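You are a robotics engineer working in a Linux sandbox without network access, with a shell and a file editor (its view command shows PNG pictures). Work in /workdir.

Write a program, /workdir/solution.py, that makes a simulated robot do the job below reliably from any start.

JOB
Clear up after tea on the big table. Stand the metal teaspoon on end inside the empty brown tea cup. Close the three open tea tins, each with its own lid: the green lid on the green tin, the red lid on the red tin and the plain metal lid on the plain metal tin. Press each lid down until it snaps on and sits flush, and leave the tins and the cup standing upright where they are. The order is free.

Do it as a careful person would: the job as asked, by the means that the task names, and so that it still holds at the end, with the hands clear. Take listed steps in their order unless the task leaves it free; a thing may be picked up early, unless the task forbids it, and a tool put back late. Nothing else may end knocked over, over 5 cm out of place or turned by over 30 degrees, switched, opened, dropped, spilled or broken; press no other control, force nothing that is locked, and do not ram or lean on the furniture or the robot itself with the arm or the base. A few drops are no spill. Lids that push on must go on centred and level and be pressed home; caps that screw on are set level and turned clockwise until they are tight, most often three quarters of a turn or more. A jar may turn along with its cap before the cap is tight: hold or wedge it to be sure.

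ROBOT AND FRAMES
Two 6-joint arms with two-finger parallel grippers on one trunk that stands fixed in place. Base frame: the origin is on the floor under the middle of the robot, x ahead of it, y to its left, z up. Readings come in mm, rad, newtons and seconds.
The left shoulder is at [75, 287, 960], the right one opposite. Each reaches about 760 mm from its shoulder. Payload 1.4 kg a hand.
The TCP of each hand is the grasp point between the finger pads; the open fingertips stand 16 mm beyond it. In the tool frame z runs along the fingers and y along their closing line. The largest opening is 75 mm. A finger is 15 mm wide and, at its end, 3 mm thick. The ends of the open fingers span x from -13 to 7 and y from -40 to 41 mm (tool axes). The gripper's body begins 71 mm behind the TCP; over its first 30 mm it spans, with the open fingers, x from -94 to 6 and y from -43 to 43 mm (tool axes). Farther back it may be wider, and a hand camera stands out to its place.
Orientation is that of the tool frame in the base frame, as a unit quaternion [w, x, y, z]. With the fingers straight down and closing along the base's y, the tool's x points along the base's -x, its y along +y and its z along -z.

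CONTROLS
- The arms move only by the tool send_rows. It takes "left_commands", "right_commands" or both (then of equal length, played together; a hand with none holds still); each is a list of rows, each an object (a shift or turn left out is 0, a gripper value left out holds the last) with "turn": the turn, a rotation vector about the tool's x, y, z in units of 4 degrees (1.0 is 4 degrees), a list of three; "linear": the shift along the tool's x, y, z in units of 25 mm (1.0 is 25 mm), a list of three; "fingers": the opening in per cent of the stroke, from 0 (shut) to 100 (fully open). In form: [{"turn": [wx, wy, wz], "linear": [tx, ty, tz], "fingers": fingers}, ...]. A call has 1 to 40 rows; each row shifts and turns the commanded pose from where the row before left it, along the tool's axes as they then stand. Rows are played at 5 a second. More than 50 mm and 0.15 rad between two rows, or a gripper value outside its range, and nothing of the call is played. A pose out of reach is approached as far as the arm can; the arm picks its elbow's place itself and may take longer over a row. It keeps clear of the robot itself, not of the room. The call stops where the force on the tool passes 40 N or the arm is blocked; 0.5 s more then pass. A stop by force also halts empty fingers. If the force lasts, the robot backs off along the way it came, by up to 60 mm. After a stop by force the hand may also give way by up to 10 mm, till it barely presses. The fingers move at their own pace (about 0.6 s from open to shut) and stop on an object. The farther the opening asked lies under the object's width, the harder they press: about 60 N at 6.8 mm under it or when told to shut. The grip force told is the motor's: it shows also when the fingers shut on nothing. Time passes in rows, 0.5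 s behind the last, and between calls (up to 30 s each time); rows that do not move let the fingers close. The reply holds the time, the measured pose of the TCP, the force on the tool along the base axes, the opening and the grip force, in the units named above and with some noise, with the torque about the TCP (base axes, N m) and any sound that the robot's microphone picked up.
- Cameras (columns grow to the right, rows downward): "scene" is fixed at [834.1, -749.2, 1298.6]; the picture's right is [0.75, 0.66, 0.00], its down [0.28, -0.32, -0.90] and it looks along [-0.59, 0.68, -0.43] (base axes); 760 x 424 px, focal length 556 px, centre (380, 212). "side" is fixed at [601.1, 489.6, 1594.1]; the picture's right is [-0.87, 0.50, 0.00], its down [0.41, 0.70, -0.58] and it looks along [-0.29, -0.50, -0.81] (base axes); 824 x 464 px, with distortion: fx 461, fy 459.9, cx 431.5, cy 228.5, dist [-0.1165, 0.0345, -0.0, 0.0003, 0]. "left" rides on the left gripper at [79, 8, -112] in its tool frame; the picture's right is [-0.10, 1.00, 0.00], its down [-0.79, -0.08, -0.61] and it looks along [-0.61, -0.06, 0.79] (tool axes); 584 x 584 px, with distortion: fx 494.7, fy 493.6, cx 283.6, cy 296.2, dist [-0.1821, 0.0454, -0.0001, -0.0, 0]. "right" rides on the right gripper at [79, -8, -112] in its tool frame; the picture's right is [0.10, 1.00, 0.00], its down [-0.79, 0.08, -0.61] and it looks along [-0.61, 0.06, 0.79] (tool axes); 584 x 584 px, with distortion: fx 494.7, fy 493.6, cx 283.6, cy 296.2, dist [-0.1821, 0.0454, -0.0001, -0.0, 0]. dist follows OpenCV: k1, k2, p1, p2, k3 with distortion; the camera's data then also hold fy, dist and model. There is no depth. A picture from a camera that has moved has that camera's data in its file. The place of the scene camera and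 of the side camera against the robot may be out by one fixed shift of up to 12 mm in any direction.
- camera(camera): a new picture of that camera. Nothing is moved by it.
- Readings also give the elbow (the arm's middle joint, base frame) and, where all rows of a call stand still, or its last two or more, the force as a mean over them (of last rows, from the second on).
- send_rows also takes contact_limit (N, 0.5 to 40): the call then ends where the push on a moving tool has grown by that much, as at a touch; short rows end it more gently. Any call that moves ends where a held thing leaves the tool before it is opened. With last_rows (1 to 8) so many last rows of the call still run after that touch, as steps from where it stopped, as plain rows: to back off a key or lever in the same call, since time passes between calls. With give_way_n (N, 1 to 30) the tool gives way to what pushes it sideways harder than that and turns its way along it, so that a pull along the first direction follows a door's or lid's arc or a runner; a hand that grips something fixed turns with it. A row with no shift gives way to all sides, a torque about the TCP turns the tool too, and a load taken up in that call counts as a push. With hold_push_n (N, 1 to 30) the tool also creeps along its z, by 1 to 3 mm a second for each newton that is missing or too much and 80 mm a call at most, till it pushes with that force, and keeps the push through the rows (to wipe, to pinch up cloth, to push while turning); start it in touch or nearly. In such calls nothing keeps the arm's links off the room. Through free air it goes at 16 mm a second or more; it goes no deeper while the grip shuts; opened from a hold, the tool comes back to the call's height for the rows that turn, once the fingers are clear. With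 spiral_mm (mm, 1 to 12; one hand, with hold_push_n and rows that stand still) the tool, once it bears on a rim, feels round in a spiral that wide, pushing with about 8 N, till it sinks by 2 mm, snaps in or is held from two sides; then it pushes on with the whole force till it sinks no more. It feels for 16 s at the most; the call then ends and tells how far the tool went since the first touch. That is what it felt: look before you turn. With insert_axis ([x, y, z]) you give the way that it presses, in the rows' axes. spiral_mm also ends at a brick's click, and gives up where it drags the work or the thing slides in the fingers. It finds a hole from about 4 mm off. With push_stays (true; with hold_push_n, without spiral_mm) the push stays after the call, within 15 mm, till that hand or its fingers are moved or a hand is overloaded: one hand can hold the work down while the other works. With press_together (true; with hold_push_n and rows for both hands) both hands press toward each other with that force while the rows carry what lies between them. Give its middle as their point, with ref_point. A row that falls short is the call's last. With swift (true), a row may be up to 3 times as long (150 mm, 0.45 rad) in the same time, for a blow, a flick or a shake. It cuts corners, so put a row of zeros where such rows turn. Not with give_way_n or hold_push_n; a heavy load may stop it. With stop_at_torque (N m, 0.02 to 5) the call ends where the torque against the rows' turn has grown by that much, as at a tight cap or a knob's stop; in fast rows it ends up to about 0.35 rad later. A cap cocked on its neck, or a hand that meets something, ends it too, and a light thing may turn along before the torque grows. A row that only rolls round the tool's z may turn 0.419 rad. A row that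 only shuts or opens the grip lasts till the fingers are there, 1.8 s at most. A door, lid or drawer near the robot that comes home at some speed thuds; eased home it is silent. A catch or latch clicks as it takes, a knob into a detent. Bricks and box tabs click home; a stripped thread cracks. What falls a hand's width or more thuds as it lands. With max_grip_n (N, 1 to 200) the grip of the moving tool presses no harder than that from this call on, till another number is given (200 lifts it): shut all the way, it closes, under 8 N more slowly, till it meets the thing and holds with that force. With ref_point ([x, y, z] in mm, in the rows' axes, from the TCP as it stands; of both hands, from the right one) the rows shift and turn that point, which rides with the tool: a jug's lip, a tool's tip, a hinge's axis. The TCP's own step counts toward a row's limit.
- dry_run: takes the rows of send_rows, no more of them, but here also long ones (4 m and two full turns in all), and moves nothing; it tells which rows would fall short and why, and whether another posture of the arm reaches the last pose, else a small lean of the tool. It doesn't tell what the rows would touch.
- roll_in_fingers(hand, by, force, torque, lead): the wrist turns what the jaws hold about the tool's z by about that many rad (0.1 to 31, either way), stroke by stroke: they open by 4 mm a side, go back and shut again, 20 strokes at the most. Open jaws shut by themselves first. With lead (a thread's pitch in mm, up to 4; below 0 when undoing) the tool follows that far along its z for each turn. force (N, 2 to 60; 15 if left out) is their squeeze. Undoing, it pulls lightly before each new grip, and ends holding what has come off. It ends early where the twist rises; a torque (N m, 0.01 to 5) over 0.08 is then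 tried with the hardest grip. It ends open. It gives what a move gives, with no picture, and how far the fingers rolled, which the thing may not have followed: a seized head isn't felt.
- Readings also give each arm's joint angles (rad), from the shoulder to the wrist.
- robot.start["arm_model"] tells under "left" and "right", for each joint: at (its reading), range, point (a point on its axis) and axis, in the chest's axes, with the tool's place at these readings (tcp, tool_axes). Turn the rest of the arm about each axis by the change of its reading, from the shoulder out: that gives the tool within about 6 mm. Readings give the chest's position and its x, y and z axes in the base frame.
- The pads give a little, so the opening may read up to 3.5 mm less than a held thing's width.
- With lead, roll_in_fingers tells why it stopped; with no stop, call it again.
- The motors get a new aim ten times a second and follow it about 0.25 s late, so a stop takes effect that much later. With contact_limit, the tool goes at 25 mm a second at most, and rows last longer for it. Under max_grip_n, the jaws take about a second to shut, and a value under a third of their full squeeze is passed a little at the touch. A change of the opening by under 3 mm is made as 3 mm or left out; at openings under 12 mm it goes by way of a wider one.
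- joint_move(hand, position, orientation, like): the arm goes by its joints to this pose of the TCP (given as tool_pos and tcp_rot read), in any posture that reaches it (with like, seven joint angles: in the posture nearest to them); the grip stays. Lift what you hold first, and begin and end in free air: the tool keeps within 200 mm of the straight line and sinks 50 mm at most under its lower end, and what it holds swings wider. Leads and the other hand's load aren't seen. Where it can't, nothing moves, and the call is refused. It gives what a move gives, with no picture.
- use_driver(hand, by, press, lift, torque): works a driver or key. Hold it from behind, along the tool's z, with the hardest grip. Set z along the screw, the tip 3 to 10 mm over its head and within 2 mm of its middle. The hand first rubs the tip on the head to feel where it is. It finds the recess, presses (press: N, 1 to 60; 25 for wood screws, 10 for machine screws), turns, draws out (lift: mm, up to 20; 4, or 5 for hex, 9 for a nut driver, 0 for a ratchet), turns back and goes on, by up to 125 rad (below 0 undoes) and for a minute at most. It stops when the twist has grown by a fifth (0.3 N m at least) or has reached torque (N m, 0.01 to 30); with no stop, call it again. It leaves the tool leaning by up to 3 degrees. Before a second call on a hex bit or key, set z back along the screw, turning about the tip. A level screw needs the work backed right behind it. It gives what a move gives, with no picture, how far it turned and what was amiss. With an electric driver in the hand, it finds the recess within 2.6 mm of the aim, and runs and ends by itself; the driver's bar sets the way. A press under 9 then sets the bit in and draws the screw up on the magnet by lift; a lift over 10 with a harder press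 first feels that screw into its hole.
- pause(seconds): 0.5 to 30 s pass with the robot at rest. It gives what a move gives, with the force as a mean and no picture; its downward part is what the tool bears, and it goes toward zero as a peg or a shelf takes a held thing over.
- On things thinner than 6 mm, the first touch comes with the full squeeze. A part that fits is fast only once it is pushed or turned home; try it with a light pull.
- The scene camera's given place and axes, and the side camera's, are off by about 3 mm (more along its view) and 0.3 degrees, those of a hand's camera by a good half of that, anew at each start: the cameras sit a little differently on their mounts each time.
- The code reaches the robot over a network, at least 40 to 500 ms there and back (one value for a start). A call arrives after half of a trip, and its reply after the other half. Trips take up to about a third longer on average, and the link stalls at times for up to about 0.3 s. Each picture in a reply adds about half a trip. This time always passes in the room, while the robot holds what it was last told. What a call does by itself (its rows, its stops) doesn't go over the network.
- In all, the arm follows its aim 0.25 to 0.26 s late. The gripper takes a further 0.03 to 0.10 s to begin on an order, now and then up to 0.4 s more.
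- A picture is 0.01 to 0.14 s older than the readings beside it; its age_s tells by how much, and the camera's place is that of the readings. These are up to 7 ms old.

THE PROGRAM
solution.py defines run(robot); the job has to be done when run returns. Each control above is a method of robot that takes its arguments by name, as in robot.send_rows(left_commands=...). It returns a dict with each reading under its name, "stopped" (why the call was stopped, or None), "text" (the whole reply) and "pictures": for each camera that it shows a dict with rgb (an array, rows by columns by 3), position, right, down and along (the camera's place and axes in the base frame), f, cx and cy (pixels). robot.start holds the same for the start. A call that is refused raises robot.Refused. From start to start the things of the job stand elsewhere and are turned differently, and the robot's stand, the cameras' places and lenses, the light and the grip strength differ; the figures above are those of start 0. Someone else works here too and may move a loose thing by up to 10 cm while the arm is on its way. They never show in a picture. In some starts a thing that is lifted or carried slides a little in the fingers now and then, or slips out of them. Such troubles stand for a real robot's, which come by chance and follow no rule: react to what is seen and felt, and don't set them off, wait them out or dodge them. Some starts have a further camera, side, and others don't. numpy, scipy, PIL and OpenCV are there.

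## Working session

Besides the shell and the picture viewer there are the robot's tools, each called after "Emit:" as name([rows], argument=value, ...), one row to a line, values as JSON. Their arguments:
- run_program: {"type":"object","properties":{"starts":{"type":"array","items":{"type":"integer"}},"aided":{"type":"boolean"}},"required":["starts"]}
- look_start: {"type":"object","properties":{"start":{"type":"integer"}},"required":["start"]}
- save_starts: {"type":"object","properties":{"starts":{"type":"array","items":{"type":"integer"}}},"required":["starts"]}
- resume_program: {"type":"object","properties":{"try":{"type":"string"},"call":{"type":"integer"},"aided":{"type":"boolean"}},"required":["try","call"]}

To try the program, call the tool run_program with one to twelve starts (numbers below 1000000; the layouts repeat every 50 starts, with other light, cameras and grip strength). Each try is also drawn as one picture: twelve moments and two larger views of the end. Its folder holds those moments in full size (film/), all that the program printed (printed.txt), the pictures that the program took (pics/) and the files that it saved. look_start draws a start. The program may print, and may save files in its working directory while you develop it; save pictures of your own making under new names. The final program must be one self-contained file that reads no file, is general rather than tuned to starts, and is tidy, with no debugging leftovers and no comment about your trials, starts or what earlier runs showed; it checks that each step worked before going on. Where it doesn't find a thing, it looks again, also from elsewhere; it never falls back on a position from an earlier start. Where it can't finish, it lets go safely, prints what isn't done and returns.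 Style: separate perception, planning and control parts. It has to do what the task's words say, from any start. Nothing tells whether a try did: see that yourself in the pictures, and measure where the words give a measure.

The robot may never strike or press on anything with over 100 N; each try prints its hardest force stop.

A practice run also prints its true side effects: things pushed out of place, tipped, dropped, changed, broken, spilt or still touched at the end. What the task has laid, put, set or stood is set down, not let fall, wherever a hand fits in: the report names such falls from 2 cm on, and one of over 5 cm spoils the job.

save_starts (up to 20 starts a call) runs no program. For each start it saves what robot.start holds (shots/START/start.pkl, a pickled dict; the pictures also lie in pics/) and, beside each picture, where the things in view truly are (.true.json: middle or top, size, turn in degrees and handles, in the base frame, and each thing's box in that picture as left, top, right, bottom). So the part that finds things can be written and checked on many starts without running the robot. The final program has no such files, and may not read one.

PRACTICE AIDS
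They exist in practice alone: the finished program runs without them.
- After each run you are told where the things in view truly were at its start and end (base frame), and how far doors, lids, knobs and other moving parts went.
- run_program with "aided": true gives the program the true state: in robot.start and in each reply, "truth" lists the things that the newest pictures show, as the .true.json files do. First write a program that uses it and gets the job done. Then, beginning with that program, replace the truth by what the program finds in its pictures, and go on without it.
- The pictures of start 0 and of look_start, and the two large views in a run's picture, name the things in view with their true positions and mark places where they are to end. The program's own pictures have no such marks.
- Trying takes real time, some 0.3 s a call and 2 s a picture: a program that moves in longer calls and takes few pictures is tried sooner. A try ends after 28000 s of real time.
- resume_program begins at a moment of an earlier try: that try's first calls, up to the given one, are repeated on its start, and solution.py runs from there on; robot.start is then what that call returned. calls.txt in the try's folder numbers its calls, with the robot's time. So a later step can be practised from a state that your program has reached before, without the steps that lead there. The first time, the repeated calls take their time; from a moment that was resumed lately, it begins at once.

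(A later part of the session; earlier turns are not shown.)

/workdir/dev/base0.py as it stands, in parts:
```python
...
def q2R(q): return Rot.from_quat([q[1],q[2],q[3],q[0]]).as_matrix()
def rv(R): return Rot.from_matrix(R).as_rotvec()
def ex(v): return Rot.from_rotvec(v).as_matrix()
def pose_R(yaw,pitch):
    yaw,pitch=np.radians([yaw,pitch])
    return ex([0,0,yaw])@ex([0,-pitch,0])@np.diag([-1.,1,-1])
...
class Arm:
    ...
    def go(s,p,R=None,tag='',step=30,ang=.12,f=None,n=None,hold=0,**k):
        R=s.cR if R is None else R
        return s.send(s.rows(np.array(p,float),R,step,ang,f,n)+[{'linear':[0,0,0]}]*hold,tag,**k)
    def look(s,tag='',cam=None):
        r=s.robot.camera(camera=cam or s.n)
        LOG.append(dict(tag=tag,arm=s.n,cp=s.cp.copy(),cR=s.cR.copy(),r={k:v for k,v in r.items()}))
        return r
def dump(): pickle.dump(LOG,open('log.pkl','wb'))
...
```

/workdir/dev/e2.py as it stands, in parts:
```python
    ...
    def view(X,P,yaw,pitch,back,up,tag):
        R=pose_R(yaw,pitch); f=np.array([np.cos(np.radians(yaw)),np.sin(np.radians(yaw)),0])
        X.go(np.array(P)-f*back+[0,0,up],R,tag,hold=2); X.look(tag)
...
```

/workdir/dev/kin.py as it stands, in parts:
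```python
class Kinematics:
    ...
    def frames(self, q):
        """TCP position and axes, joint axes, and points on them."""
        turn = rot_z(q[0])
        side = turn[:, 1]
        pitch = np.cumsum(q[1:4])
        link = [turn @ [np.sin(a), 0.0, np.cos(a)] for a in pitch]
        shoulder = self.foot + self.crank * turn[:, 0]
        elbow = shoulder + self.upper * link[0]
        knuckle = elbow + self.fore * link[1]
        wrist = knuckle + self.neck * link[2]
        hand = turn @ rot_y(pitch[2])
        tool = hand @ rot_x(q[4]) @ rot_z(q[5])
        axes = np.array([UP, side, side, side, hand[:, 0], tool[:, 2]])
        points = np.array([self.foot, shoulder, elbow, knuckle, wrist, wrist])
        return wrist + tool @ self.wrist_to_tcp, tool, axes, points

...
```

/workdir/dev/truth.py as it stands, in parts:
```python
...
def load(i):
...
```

Emit:
run_program(starts=[0], aided=true)

```text
start 0: the program ran to its end; ended at 63 s after 42 calls; force stops 0; side effects: none; picture: runs/004_start0/film.png
truly, at the start (base frame, mm): tea caddy middle [542.0, -261.0, 794.0], turned -133.0 degrees; tea caddy middle [521.0, 68.0, 794.0], turned 67.0 degrees; tea tin middle [540.0, -119.0, 805.0], turned -172.0 degrees; teaspoon middle [438.0, -45.0, 747.0], turned 91.0 degrees; brown tea cup middle [484.0, 301.0, 779.0], turned -99.0 degrees; tea caddy lid middle [400.0, 90.0, 754.0], turned 90.0 degrees; tea caddy lid middle [400.0, -290.0, 754.0], turned 90.0 degrees; tea tin lid middle [390.0, -170.0, 754.0], turned 90.0 degrees
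truly, at the end (base frame, mm): tea caddy middle [542.0, -261.0, 794.0], turned -133.0 degrees; tea caddy middle [521.0, 68.0, 794.0], turned 67.0 degrees; tea tin middle [540.0, -119.0, 805.0], turned -172.0 degrees; teaspoon middle [438.0, -45.0, 747.0], turned 91.0 degrees; brown tea cup middle [484.0, 301.0, 779.0], turned -99.0 degrees; coffee mill crank middle [690.0, 203.0, 907.0], turned to -0.0 degrees (shut 0.0, open 360.0); coffee mill drawer middle [680.0, 260.0, 765.0], slid to -0.0 (shut 0.0, open 70.0); coffee mill middle [690.0, 260.0, 808.0], turned -90.0 degrees; tea caddy lid middle [400.0, 90.0, 754.0], turned 90.0 degrees; pestle middle [680.0, 146.0, 753.0], turned 91.0 degrees; tea caddy lid middle [400.0, -290.0, 754.0], turned 90.0 degrees; pickle press plate middle [680.0, 530.0, 875.0], slid to -0.0 (shut 0.0, open 25.0); pickle press spindle middle [680.0, 530.0, 947.0], slid to 0.0 (shut 0.0, open 121.0); pickle press screw middle [680.0, 521.0, 980.0], turned to 0.0 degrees (shut 0.0, open 2160.0); pickle press middle [680.0, 530.0, 848.0], turned -90.0 degrees; sesame mortar middle [680.0, 40.0, 772.0], turned 90.0 degrees
truly, parts that move: takoyaki griddle switch turns from 0 (shut) to 20 (open) degrees: -0 at the start, -0 to -0 on the way, -0 at the end; coffee mill crank turns from 0 (shut) to 360 (open) degrees: -0 at the start, -0 to -0 on the way, -0 at the end; coffee mill drawer slides from 0 (shut) to 70 (open) mm: -0 at the start, -0 to -0 on the way, -0 at the end; pickle press plate slides from 0 (shut) to 25 (open) mm: -0 at the start, -0 to -0 on the way, -0 at the end; pickle press spindle slides from 0 (shut) to 121 (open) mm: 0 at the start, 0 to 0 on the way, 0 at the end; pickle press screw turns from 0 (shut)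 to 2160 (open) degrees: 0 at the start, 0 to 0 on the way, 0 at the end
      t=11.5 cmd[ 380.6  -173.42  808.  ] err[-1.3  -0.48 -0.1 ] rot[-0.11 -0.26  0.1 ] F[-4.  -0.5  0.6] w=75.0 g=0.1  []
           t=13.9 cmd[ 400. -200.  930.] err[-1.6 -0.9 -4.8] rot[-0.24  0.48 -0.37] F[ 1.6  3.1 -1.4] w=75.0 g=0.0  []
mtin       t=16.1 cmd[ 511.81 -129.26  901.  ] err[-2.01 -1.54  0.9 ] rot[ 0.19 -0.44 -0.04] F[-4.8 -2.3 -1. ] w=75.0 g=0.0  []
mtin       t=18.4 cmd[ 455.43 -149.78  871.  ] err[ 0.57  0.48 -3.5 ] rot[-0.2   0.71  0.15] F[ 4.3  1.2 -0.1] w=75.0 g=0.1  []
mtin       t=20.5 cmd[ 455.43 -149.78  811.  ] err[3.27 1.78 5.6 ] rot[ 0.17 -0.33 -0.03] F[0.3 0.2 2.1] w=75.0 g=0.1  []
           t=22.6 cmd[ 400. -200.  900.] err[2.6 4.1 0.5] rot[ 0.09 -0.53  0.87] F[ 4.2  3.1 -0.5] w=75.0 g=0.1  []
gtin       t=24.6 cmd[ 482. -261.  859.] err[-4.   3.3  0.8] rot[-0.22  0.34 -0.07] F[-3.8 -0.3 -0.5] w=75.0 g=0.1  []
gtin       t=26.8 cmd[ 452. -261.  809.] err[2.1 1.2 4.5] rot[-0.11 -0.53 -0.03] F[1.4 0.1 1.9] w=75.0 g=0.1  []
           t=30.1 cmd[ 300. -450.  980.] err[-1.5  0.5 -1.4] rot[-0.34  0.08 -0.06] F[-2.7  4.4 -4.4] w=75.0 g=0.0  []
           t=31.9 cmd[300. 150. 950.] err[ 2.  -1.5  0.8] rot[-0.03  0.35 -0.02] F[ 2.9 -3.   1.8] w=75.0 g=0.1  []
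rlid       t=34.4 cmd[374.02 105.   808.  ] err[ 3.58 -2.4   2.8 ] rot[-0.32 -0.32  0.29] F[ 0.3 -0.6  1.8] w=75.0 g=0.0  []
spoon      t=37.3 cmd[430.34 -38.57 807.  ] err[3.06 4.87 5.7 ] rot[-0.07 -0.64  0.76] F[-5.9  5.   0. ] w=75.0 g=0.0  []
spoon      t=40.6 cmd[438. -35. 807.] err[-2.3  1.7 -2.5] rot[0.43 0.12 0.14] F[-2.5  0.9 -0.5] w=75.0 g=0.0  []
spoon      t=44.8 cmd[408.46 -39.79 787.  ] err[ 2.24 -1.01  4.1 ] rot[-0.65 -0.44 -0.14] F[-3.8  2.8  1.7] w=75.0 g=0.1  []
           t=47.5 cmd[400. 100. 930.] err[ 2.2 -2.7  0.3] rot[-0.18 -0.18  0.15] F[ 5.  -3.2  0.3] w=75.0 g=0.0  []
rtin       t=49.6 cmd[493.81  80.68 879.  ] err[-4.41  3.62  1.4 ] rot[0.36 0.28 0.28] F[-4.4  1.8 -0.6] w=75.0 g=0.1  []
           t=51.8 cmd[420. 200. 930.] err[ 3.1 -1.9 -4.1] rot[-0.22  0.19 -0.74] F[-1.5 -0.5 -2. ] w=75.0 g=0.0  []
cup        t=54.1 cmd[474. 301. 868.] err[-1.9 -0.3  1.1] rot[ 0.33 -0.29  0.16] F[-4.4  0.2  0.2] w=75.0 g=0.0  []
cup        t=56.4 cmd[414. 301. 828.] err[ 2.4  0.5 -0.2] rot[0.   0.45 0.  ] F[4.4 0.3 0.5] w=75.0 g=0.1  []
           t=58.5 cmd[420. 300. 930.] err[-2.5 -0.1 -0.4] rot[ 0.04 -0.28 -0.23] F[-8.3  1.3 -2.9] w=75.0 g=0.1  []
cup        t=62.7 cmd[484. 301. 878.] err[ 1.  -1.2  5.1] rot[-0.49 -1.01  0.65] F[-0.8  0.8  1.5] w=75.0 g=0.1  []
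```

```bash
cd /workdir; python3 -c "
import cv2,numpy as np,pickle
L=[e for e in pickle.load(open('runs/004_start0/log.pkl','rb')) if e['r'].get('pictures')]
ims=[]
for i,e in enumerate(L):
    im=cv2.resize(list(e['r']['pictures'].values())[0]['rgb'][::-1,::-1,::-1],(350,350),interpolation=cv2.INTER_AREA)
    cv2.putText(im,f'{i} '+e['tag'],(5,20),0,.6,(255,255,255),2); ims.append(im)
while len(ims)%5: ims.append(ims[0]*0)
cv2.imwrite('pics/a.png',np.vstack([np.hstack(ims[k:k+5]) for k in range(0,len(ims),5)]))
"
```

```text
(no output)
```

View /workdir/pics/a.png

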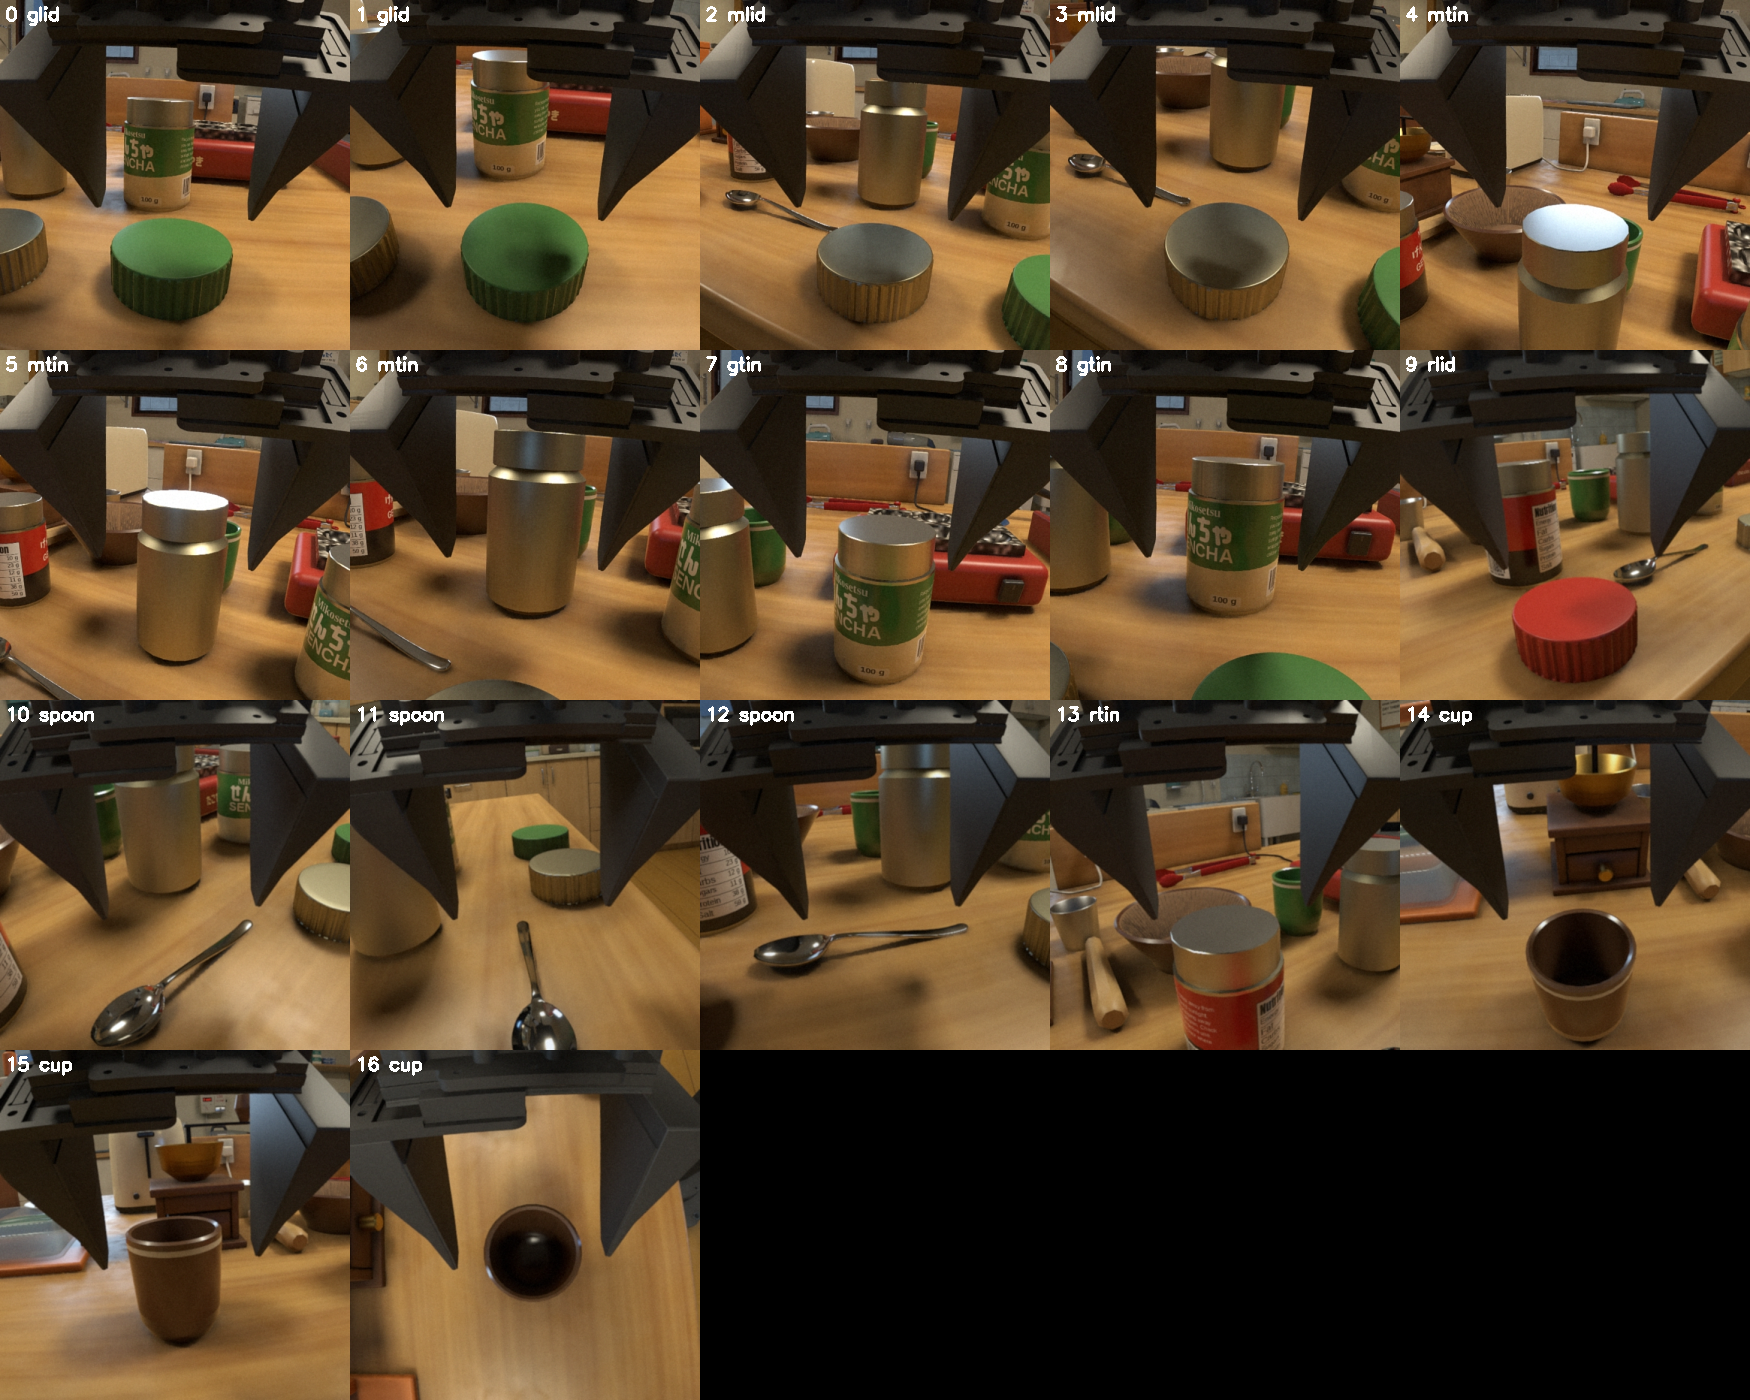

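```bash
cd /workdir; python3 -c "
import cv2,numpy as np,pickle
L=[e for e in pickle.load(open('runs/004_start0/log.pkl','rb')) if e['r'].get('pictures')]
def cr(i,x,y,w=200,h=330): return cv2.resize(list(L[i]['r']['pictures'].values())[0]['rgb'][::-1,::-1,::-1][y:y+h,x:x+w],None,fx=2.2,fy=2.2,interpolation=cv2.INTER_CUBIC)
cv2.imwrite('pics/a.png',np.hstack([cr(6,210,120),cr(8,210,140),cr(15,190,220),cr(2,190,240,210)]))
"
```

```text
(no output)
```

View /workdir/pics/a.png

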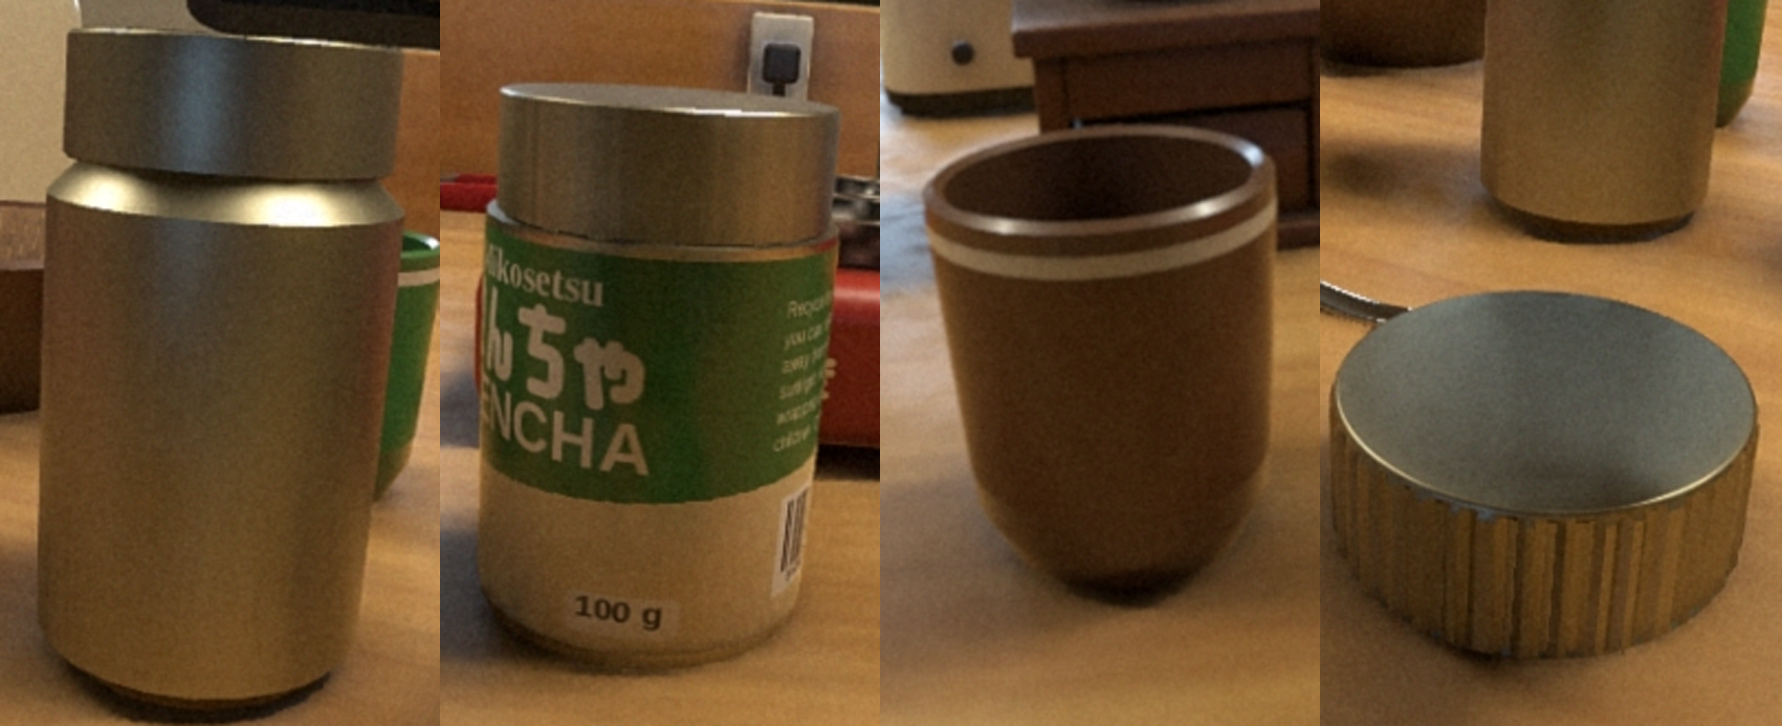

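```bash
cd /workdir; mkdir -p dev/src; cat > dev/src/00_head.py <<'E'
"""Clear up after tea: close three tins with their lids, stand the teaspoon in the brown cup.

Parts: geometry helpers, perception, planning, control, and the job itself.
Lengths are in mm, angles in rad, positions in the base frame unless said otherwise.
"""
from dataclasses import dataclass, field, replace

import cv2
import numpy as np
from scipy.ndimage import maximum_filter
from scipy.spatial.transform import Rotation

# ============================================================ geometry

UP = np.array([0.0, 0.0, 1.0])
DEG = np.pi / 180


def unit(v):
    return v / np.maximum(np.linalg.norm(v, axis=-1, keepdims=True), 1e-12)


def rot_x(a):
    c, s = np.cos(a), np.sin(a)
    return np.array([[1, 0, 0], [0, c, -s], [0, s, c]])


def rot_y(a):
    c, s = np.cos(a), np.sin(a)
    return np.array([[c, 0, s], [0, 1, 0], [-s, 0, c]])


def rot_z(a):
    c, s = np.cos(a), np.sin(a)
    return np.array([[c, -s, 0], [s, c, 0], [0, 0, 1]])


def turn_by(vector):
    return Rotation.from_rotvec(vector).as_matrix()


def turn_of(matrix):
    return Rotation.from_matrix(matrix).as_rotvec()


def turn_between(a, b):
    """The shortest turn that takes direction a to direction b."""
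    axis = np.cross(a, b)
    return turn_by(unit(axis) * np.arctan2(np.linalg.norm(axis), a @ b))


def angle_between(a, b):
    return np.arctan2(np.linalg.norm(np.cross(a, b)), a @ b)


def heading(yaw):
    return np.array([np.cos(yaw), np.sin(yaw), 0.0])


def across(v, axis):
    """The part of v that lies square to a unit axis."""
    return v - (v @ axis)[..., None] * axis


def hand_axes(yaw, pitch):
    """Tool axes with a level closing line; the fingers lean by pitch from straight down toward yaw."""
    return rot_z(yaw) @ rot_y(np.pi - pitch)

E
cat > dev/fit0.py <<'E'
FINGER = np.array([[7,0,16],[-7,0,16],[7,3.5,16],[7,9,-12],[-20,0,-12],[7,26,-56],[7,26,-75],[7,0,-75],[-60,0,-75],[-60,26,-75]],float)

class View:
    def __init__(self, picture, tool=None, opening=75.0):
        self.rgb = np.asarray(picture["rgb"])[..., :3].astype(np.uint8)
        self.eye = np.array(picture["position"], float)
        axes = np.array([picture["right"], picture["down"], picture["along"]], float).T
        u, _, vt = np.linalg.svd(axes)
        self.axes = u @ vt
        self.focal = np.array([picture["f"], picture.get("fy", picture["f"])], float)
        self.middle = np.array([picture["cx"], picture["cy"]], float) + PIXOFF
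        self.dist = np.array(picture.get("dist", np.zeros(5)), float)
        self.lab = cv2.cvtColor(cv2.GaussianBlur(self.rgb.astype(np.float32) / 255, (0, 0), 0.7), cv2.COLOR_RGB2Lab)
        self.free = np.ones(self.rgb.shape[:2], np.uint8)
        if tool is not None:
            for side in (-1, 1):
                finger = (FINGER + [0, opening / 2, 0]) * [1, side, 1]
                self.cover(tool[0] + finger @ tool[1].T, 5)
            body = np.array([[x,y,z] for x in (-94,8) for y in (-55,55) for z in (-62,-80)],float)
            self.cover(tool[0] + body @ tool[1].T, 5)
        self.free[:2] = self.free[-2:] = self.free[:, :2] = self.free[:, -2:] = 0

    def cover(self, points, margin):
        hull = cv2.convexHull(np.clip(self.project(points), -3000, 3000).astype(np.int32))
        cv2.fillConvexPoly(self.free, hull, 0)
        cv2.polylines(self.free, [hull], True, 0, 2 * margin)

    def project(self, points):
        c = (points - self.eye) @ self.axes
        xy = c[..., :2] / np.maximum(c[..., 2:], 1.0)
        r2 = np.minimum(np.sum(xy ** 2, axis=-1, keepdims=True), 1.5)
        k1, k2, _, _, k3 = self.dist
        return xy * (1 + r2 * (k1 + r2 * (k2 + r2 * k3))) * self.focal + self.middle

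    def rays(self, pixels):
        matrix = np.array([[self.focal[0], 0, self.middle[0]], [0, self.focal[1], self.middle[1]], [0, 0, 1]])
        xy = cv2.undistortPoints(np.asarray(pixels, float).reshape(-1, 1, 2), matrix, self.dist)[:, 0]
        return unit(np.c_[xy, np.ones(len(xy))] @ self.axes.T)

    def sample(self, image, pixels, how=cv2.INTER_LINEAR):
        flat = pixels.reshape(-1, pixels.shape[-2], 2).astype(np.float32)
        out = cv2.remap(image, flat, None, how, borderMode=cv2.BORDER_REPLICATE)
        return out.reshape(pixels.shape[:-1] + image.shape[2:])

    def sees(self, pixels):
        return self.sample(self.free, pixels, cv2.INTER_NEAREST) > 0
PIXOFF=-0.5

def outline(shape, top, axis, eye):
    """Points (relative to the top's middle), their tangents and feature numbers."""
    toward = eye - top
    height = toward @ axis
    front = unit(across(toward, axis)); side = np.cross(axis, front)
    away = toward @ front
    pts, tan, ids = [], [], []
    for k, f in enumerate(shape):
        if f[0] in ('rim', 'band'):
            _, r, h = f[:3]
            half = np.arccos(min(r / max(away, 1e-6), 1.0))
            if f[0] == 'rim' and height + h > 0.06 * away:
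                a = np.linspace(-np.pi, np.pi, 60, endpoint=False)
            else:
                a = np.linspace(-0.88 * half, 0.88 * half, 24)
            out = np.outer(np.cos(a), front) + np.outer(np.sin(a), side)
            pts.append(r * out - h * axis); tan.append(np.cross(axis, out)); ids += [k] * len(a)
        else:
            _, r0, h0, r1, h1 = f[:5]
            slope = (r1 - r0) / (h1 - h0)
            c = (r0 - slope * (height + h0)) / max(away, 1e-6)
            if abs(c) >= 1: continue
            s = np.linspace(0, 1, max(4, int((h1 - h0) / 3.5)))[:, None]
            for sign in (-1, 1):
                out = c * front + sign * np.sqrt(1 - c * c) * side
                p0, p1 = r0 * out - h0 * axis, r1 * out - h1 * axis
                pts.append(p0 + s * (p1 - p0)); tan.append(np.tile(unit(p1 - p0), (len(s), 1))); ids += [k] * len(s)
    return np.vstack(pts), np.vstack(tan), np.array(ids)

def edges_near(view, points, tangents, reach):
    """For each point: pixel, normal, and the places and strengths of the edges that cross the normal."""
    pixels = view.project(points)
    along = unit(view.project(points + 0.3 * tangents) - pixels)
    normal = along[:, ::-1] * [1, -1]
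    steps = np.arange(-reach - 2, reach + 3)
    grid = (pixels[:, None, None] + np.arange(-3, 4, 1.5)[:, None, None] * along[:, None, None] + steps[:, None] * normal[:, None, None])
    profile = view.sample(view.lab, grid).mean(axis=1)
    slope = np.linalg.norm(profile[:, 2:] - profile[:, :-2], axis=-1) / 2
    free = view.sees(grid[:, 2])[:, 2:-2]
    before, mid, after = slope[:, :-2], slope[:, 1:-1], slope[:, 2:]
    peak = (mid > before) & (mid >= after) & free
    place = steps[2:-2] + 0.5 * (before - after) / np.minimum(before - 2 * mid + after, -1e-6) * peak
    strength = peak * mid ** 2 / (mid ** 2 + 1.5 ** 2)
    return pixels, normal, place, strength, free[:, reach]

def fit(view, shape, top, axis, reaches=(14, 8, 5, 3), lean=3 * DEG, slack=20.0, dbg=None):
    top0, axis0 = top.copy(), axis.copy()
    e1 = unit(np.cross(axis0, [0.3, 1, 0])); e2 = np.cross(axis0, e1)
    x = np.zeros(5)
    prior = np.diag([slack ** -2] * 3 + [lean ** -2] * 2)
    for reach in reaches:
        rel, tan, ids = outline(shape, top, axis, view.eye)
        pixels, normal, place, strength, free = edges_near(view, top + rel, tan, reach)
        moves = [np.tile(d, (len(rel), 1)) for d in np.eye(3)] + [np.cross(e, rel) for e in (e1, e2)]
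        J = np.stack([np.sum((view.project(top + rel + 0.01 * m) - pixels) * normal, axis=1) / 0.01 for m in moves], axis=1)
        step = np.zeros(5)
        for sigma in np.geomspace(reach / 2, max(reach / 5, 0.7), 6):
            miss = place - (J @ step)[:, None]
            w = strength * np.exp(-0.5 * (miss / sigma) ** 2)
            w /= w.sum(axis=1, keepdims=True) + 0.15
            noise = 4 * max(sigma, 1.0) ** 2
            H = J.T @ (J * w.sum(axis=1)[:, None]) / noise + prior
            step = np.linalg.solve(H, J.T @ (w * place).sum(axis=1) / noise - prior @ x)
        x += step
        top = top0 + x[:3]
        axis = turn_by(x[3] * e1 + x[4] * e2) @ axis0
    miss = place - (J @ step)[:, None]
    hit = (strength * np.exp(-0.5 * (miss / 1.2) ** 2)).max(axis=1)
    if dbg is not None:
        dbg.update(pix=pixels + normal * (J @ step)[:, None], hit=hit, ids=ids, free=free, normal=normal, miss=miss, w=w, strength=strength, rel=rel)
    return top, axis, hit[free].mean() if free.any() else 0, np.linalg.inv(H)
E
cat > dev/t3.py <<'E'
exec(open('dev/base0.py').read()+open('dev/src/00_head.py').read()+open('dev/fit0.py').read())
L=pickle.load(open('runs/004_start0/log.pkl','rb'))
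V=[]
for i,e in enumerate(L):
    if e['r'].get('pictures'):
        n=e['arm']; r=L[i-1]['r']
        V.append((e['tag'],n,View(e['r']['pictures'][n],(np.array(r[n+'_tool_pos']),q2R(r[n+'_tcp_rot'])),75),r))
LID=[('rim',36.3,0),('wall',36.6,2,36.6,26),('band',36.6,28)]
MLID=[('rim',35.3,0),('wall',35.6,2,35.6,26),('band',35.6,28)]
CAD=[('rim',34,0),('wall',34,2,34,22),('wall',36,29,36,104),('band',34,26),('band',36,29),('band',36,70)]
TIN=[('rim',33,0),('wall',33,2,33,22),('wall',36,38,36,120),('band',33,25),('band',36,35),('band',36,123)]
CUP=[('rim',33,1.5),('rim',29,1.5),('band',33,7),('band',32.5,11),('wall',32.5,12,30,52)]
OBJ=dict(glid=(LID,[400,-290,768]),rlid=(LID,[400,90,768]),mlid=(MLID,[390,-170,768]),gtin=(CAD,[542,-261,849]),rtin=(CAD,[521,68,849]),mtin=(TIN,[540,-119,871]),cup=(CUP,[484,301,818]))
def draw(v,d):
    im=v.rgb[...,::-1].copy(); im[v.free==0]=im[v.free==0]//2+[90,0,0]
    im=cv2.resize(im,None,fx=2,fy=2)
    for p,h,f in zip(d['pix'],d['hit'],d['free']):
        if f: cv2.circle(im,(int(p[0]*2+1),int(p[1]*2+1)),2,(0,255,0) if h>.3 else (0,0,255),-1)
    return im[::-1,::-1]
if __name__=='__main__':
  ims=[]
  for tag,n,v,r in V:
    if tag not in OBJ: continue
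    sh,P=OBJ[tag]; P=np.array(P,float); best=None
    for dx in range(-24,25,8):
      for dy in range(-16,17,8):
        for dz in (-8,0,8):
          d={}; t,a,s,C=fit(v,sh,P+[dx,dy,dz],UP,dbg=d)
          if best is None or s>best[2]: best=(t,a,s,C,d)
    t,a,s,C,d=best
    print(tag,n,t-P,np.degrees(a[:2]),round(s,2),np.sqrt(np.diag(C))*[1,1,1,57,57])
    ims.append(cv2.resize(draw(v,d),(440,440),interpolation=cv2.INTER_AREA))
  while len(ims)%4: ims.append(ims[0]*0)
  cv2.imwrite('pics/a.png',np.vstack([np.hstack(ims[k:k+4]) for k in range(0,len(ims),4)]))
E
time python3 dev/t3.py
```

```text
glid right [-0.93  4.47 -7.11] [1.27 0.07] 0.78 [0.49 0.17 0.37 0.37 0.32]
glid right [-2.05  3.03 -4.57] [ 1.43 -0.25] 0.78 [0.31 0.15 0.41 0.46 0.38]
mlid right [-2.46  2.2  -6.29] [1.47 0.2 ] 0.73 [0.48 0.25 0.41 0.37 0.35]
mlid right [-2.68  0.3  -4.52] [ 1.83 -0.05] 0.76 [0.3  0.18 0.42 0.42 0.42]
mtin right [ 2.38  4.43 -7.76] [1.75 0.3 ] 0.65 [0.39 0.21 0.28 0.22 0.24]
mtin right [-0.51  3.95 -7.81] [1.01 0.11] 0.65 [0.52 0.29 0.23 0.2  0.21]
mtin right [ 2.66  4.93 -9.53] [2.06 0.44] 0.65 [1.25 0.57 0.46 0.43 0.51]
gtin right [ 0.6   2.57 -8.03] [ 1.04 -0.08] 0.6 [0.48 0.18 0.26 0.2  0.26]
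gtin right [ 1.05  4.08 -9.01] [ 0.78 -0.07] 0.7 [0.56 0.19 0.15 0.18 0.24]
rlid left [ 1.08  3.72 -8.26] [ 2.25 -0.42] 0.76 [0.4  0.28 0.37 0.39 0.31]
rtin left [ 2.87  3.62 -8.43] [2.53 0.06] 0.58 [0.36 0.21 0.28 0.18 0.24]
cup left [-3.08  0.07 -0.07] [2.7  0.46] 0.71 [0.3  0.11 0.44 0.35 0.38]
cup left [-2.2   1.15 -7.45] [4.9 0.6] 0.64 [0.8  0.15 0.32 0.26 0.26]
cup left [-2.19  4.35  5.41] [1.12 0.64] 0.83 [0.29 0.27 0.48 1.57 2.6 ]
real	0m10.159s
user	0m9.997s
sys	0m0.272s
```

View /workdir/pics/a.png

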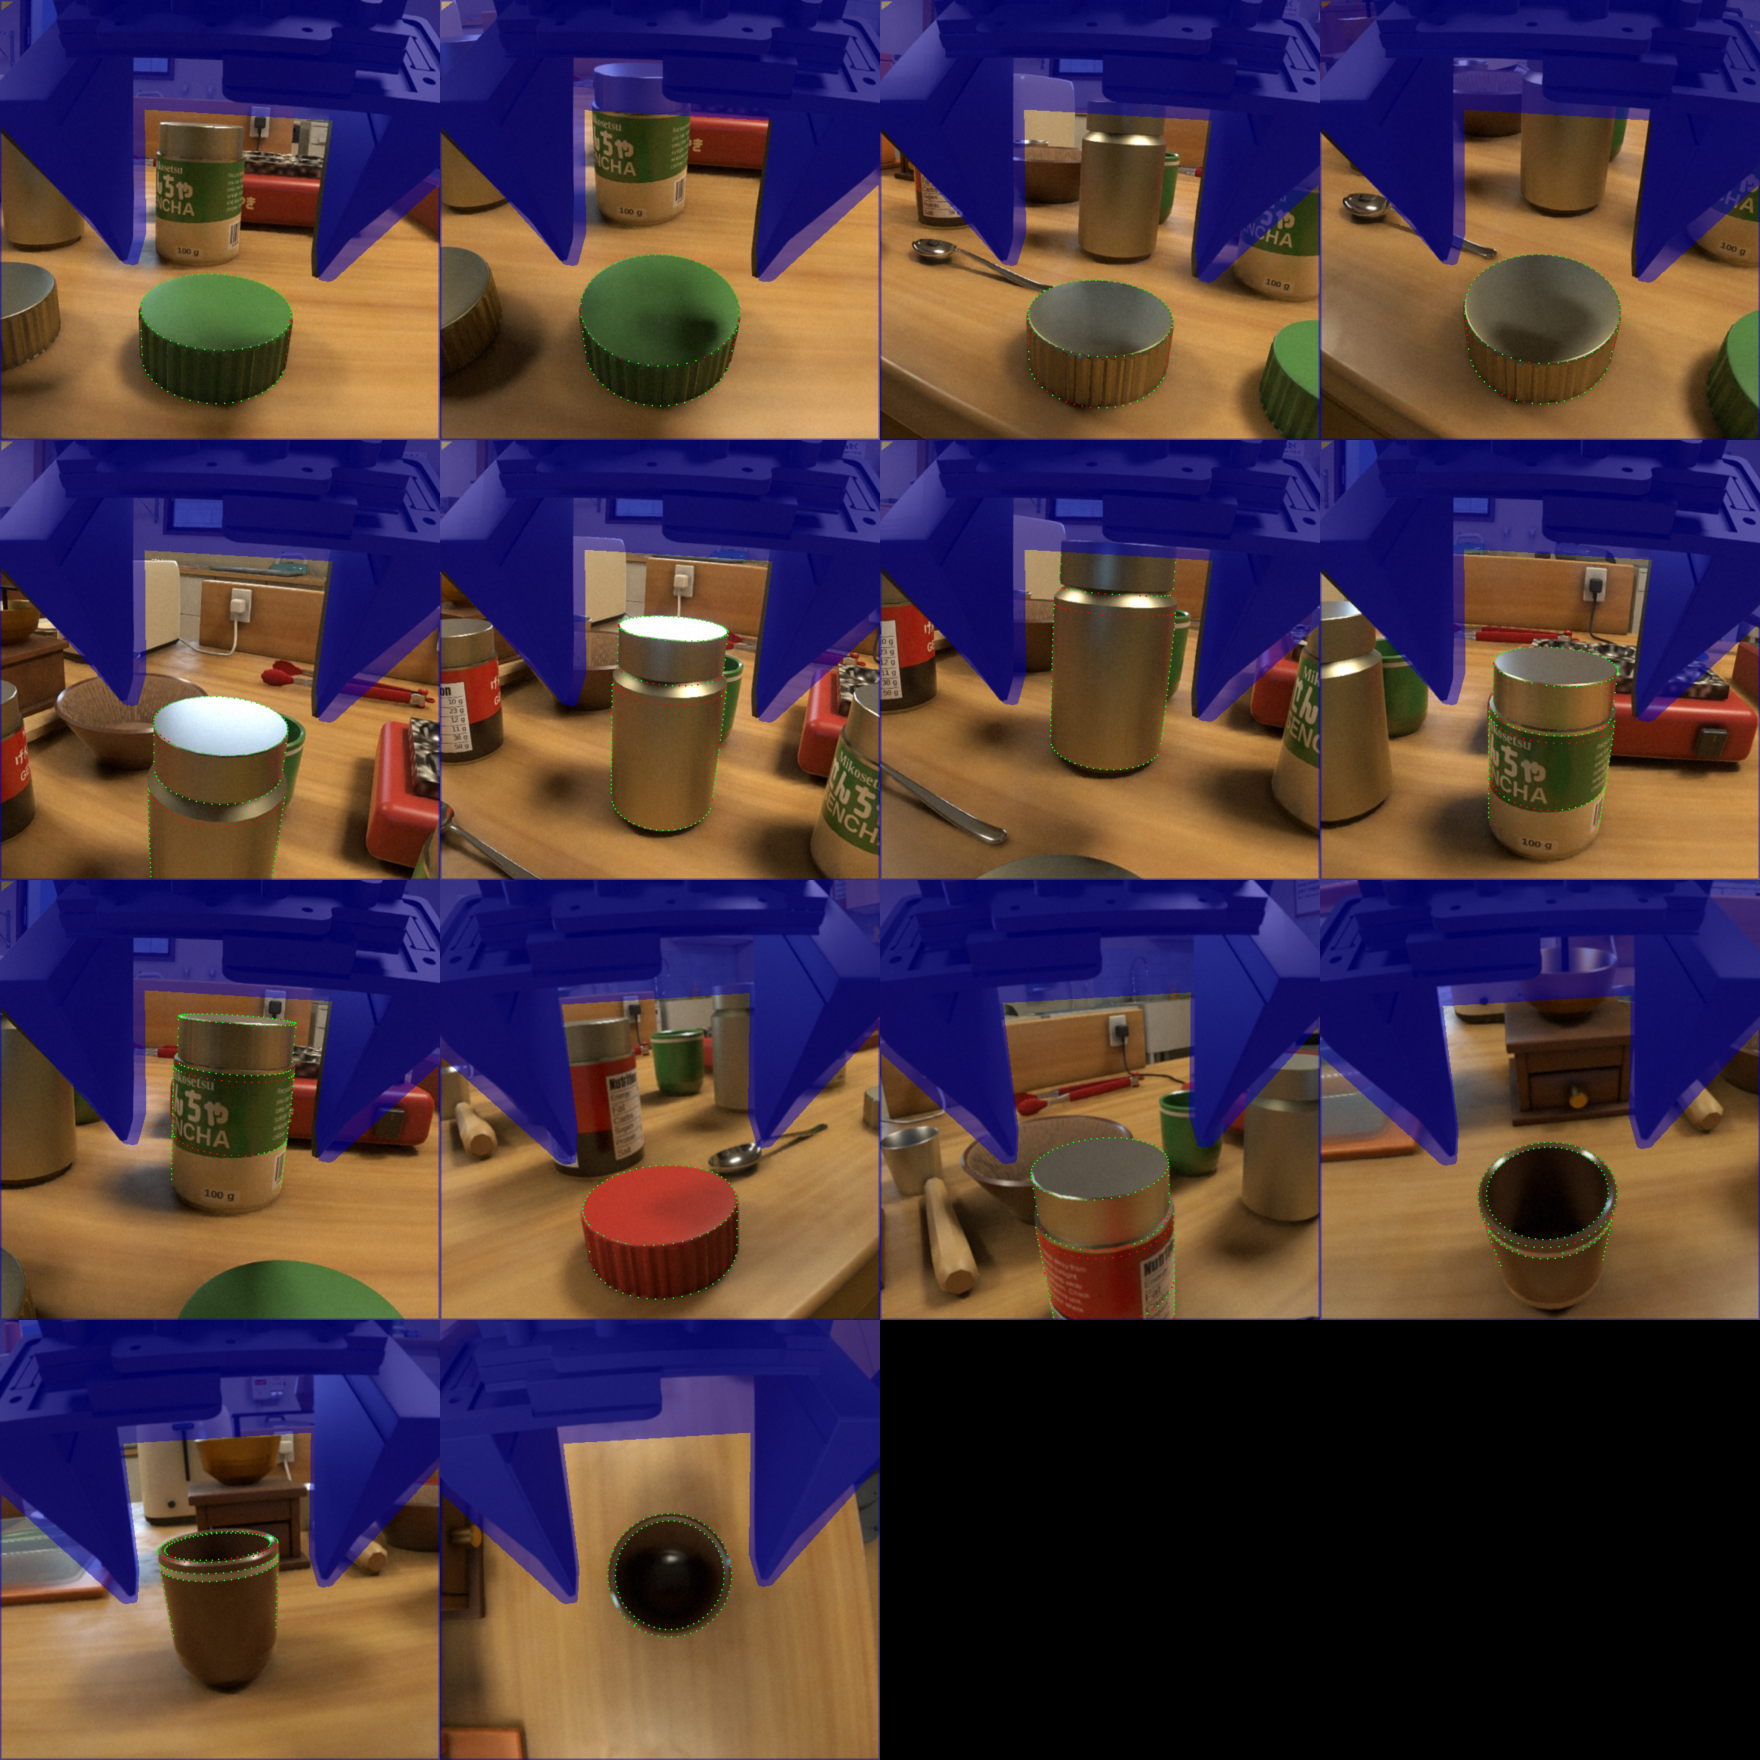

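```bash
cd /workdir; cat > dev/exlib.py <<'E'
LID=[('rim',36.3,0),('wall',36.6,2,36.6,26),('band',36.6,28)]
MLID=[('rim',35.3,0),('wall',35.6,2,35.6,26),('band',35.6,28)]
CAD=[('rim',34,0),('wall',34,2,34,22),('wall',36,29,36,104),('band',34,26)]
TIN=[('rim',33,0),('wall',33,2,33,22),('wall',36,38,36,120),('band',33,25),('band',36,123)]
def getview(A,tag):
    r=A.look(tag); return View(r['pictures'][A.n],(A.p,A.R),A.w)
def search(v,sh,P,axis=UP,span=8):
    best=None
    for dx in np.arange(-span,span+1,8):
      for dy in np.arange(-span,span+1,8):
        for dz in (-span,0,span) if span else (0,):
          t,a,s,C=fit(v,sh,P+[dx,dy,dz],axis)
          if best is None or s>best[2]: best=(t,a,s,C)
    return best
def settle(A,p,R,tag,n=3):
    A.go(p,R,tag,hold=1)
    for i in range(n):
        e=p-A.p
        if np.linalg.norm(e)<0.6: break
        A.go(A.cp+e,ex(rv(R@A.R.T)*.7)@A.cR,tag+'+')
def cover_lid(v,t,a,r=37):
    an=np.linspace(0,6.28,40); e1=unit(np.cross(a,[0,1,0])); e2=np.cross(a,e1)
    c=r*(np.outer(np.cos(an),e1)+np.outer(np.sin(an),e2))
    v.cover(np.vstack([t+c,t+c-28*a]),4)
E
cat > dev/e3.py <<'E'
def run(robot):
    A=Arm(robot,'right')
    try:
        R=pose_R(0,35); f=np.array([1.,0,0]); P=np.array([400,-290,768.])
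        A.go([300,-350,950],pose_R(0,20))
        A.go(P-30*f+[0,0,35],R,'look',hold=1)
        t,a,s,_=search(getview(A,'lid'),LID,P); print('lid',t,a,s)
        R=turn_between(UP,a)@R; f=unit(across(f,a))
        G=t-6*a
        settle(A,G-40*f+3*a,R,'pre')
        t,a,s,_=fit(getview(A,'lid2'),LID,t,a); print('lid',t,a,s)
        G=t-6*a
        settle(A,G-30*f,R,'pre2')
        A.go(A.cp+30*f,None,'in',step=4,hold=1)
        t,a,s,_=fit(getview(A,'lid3'),LID,t,a); print('lid',t,a,s,A.R.T@(t-A.p))
        A.go(A.cp,None,'shut',f=0,hold=4)
        t,a,s,_=fit(getview(A,'lid4'),LID,t,a); print('lid',t,a,s,A.R.T@(t-A.p),A.R.T@a)
        lt,la=A.R.T@(t-A.p),A.R.T@a
        A.go(A.cp+[0,0,150],None,'lift',hold=1)
        T=np.array([542,-261,849.])+[0,3,-8]
        A.go(T+[-5,0,28+25]-A.cR@lt,None,'over',hold=1)
        ta=a
        for gap in (25,14,7,3):
            v=getview(A,'al')
            t,a,s,_=fit(v,LID,A.p+A.R@lt,A.R@la); lt,la=A.R.T@(t-A.p),A.R.T@a; print('held',lt,la,s)
            cover_lid(v,t,a)
            T,ta,s,C=search(v,CAD,T,ta,8 if gap==25 else 0); print('tin',T,ta,s,np.sqrt(np.diag(C)),'rel',t-28*a-T,np.degrees(np.cross(a,ta)))
            R=turn_between(a,ta)@A.R
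            settle(A,T+ta*(28+gap)-R@lt,R,'gap%d'%gap)
        for k in range(12):
            v=getview(A,'down')
            t,a,s,_=fit(v,LID,A.p+A.R@lt,A.R@la); lt,la=A.R.T@(t-A.p),A.R.T@a; print('held',lt,la,s)
            cover_lid(v,t,a)
            T,ta,s,C=search(v,CAD,T,ta,0); print('tin',T,ta,s,'rel',t-28*a-T,np.degrees(np.cross(a,ta)))
            r=A.go(A.cp-4*ta,None,'down',step=2,hold=2)
            print([l for l in r['text'].split('\n') if 'sound' in l or 'click' in l or 'hear' in l], [(x['centre'],x['tilt']) for x in r['truth'] if 'tilt' in x and 'caddy' in x['name'] and x['centre'][1]<-200])
            if r['stopped'] or A.F[2]>25: break
        A.look('end'); A.look('end','scene')
    finally: dump()
E
cat dev/base0.py dev/src/00_head.py dev/fit0.py dev/exlib.py dev/e3.py > solution.py
```

```text
(no output)
```

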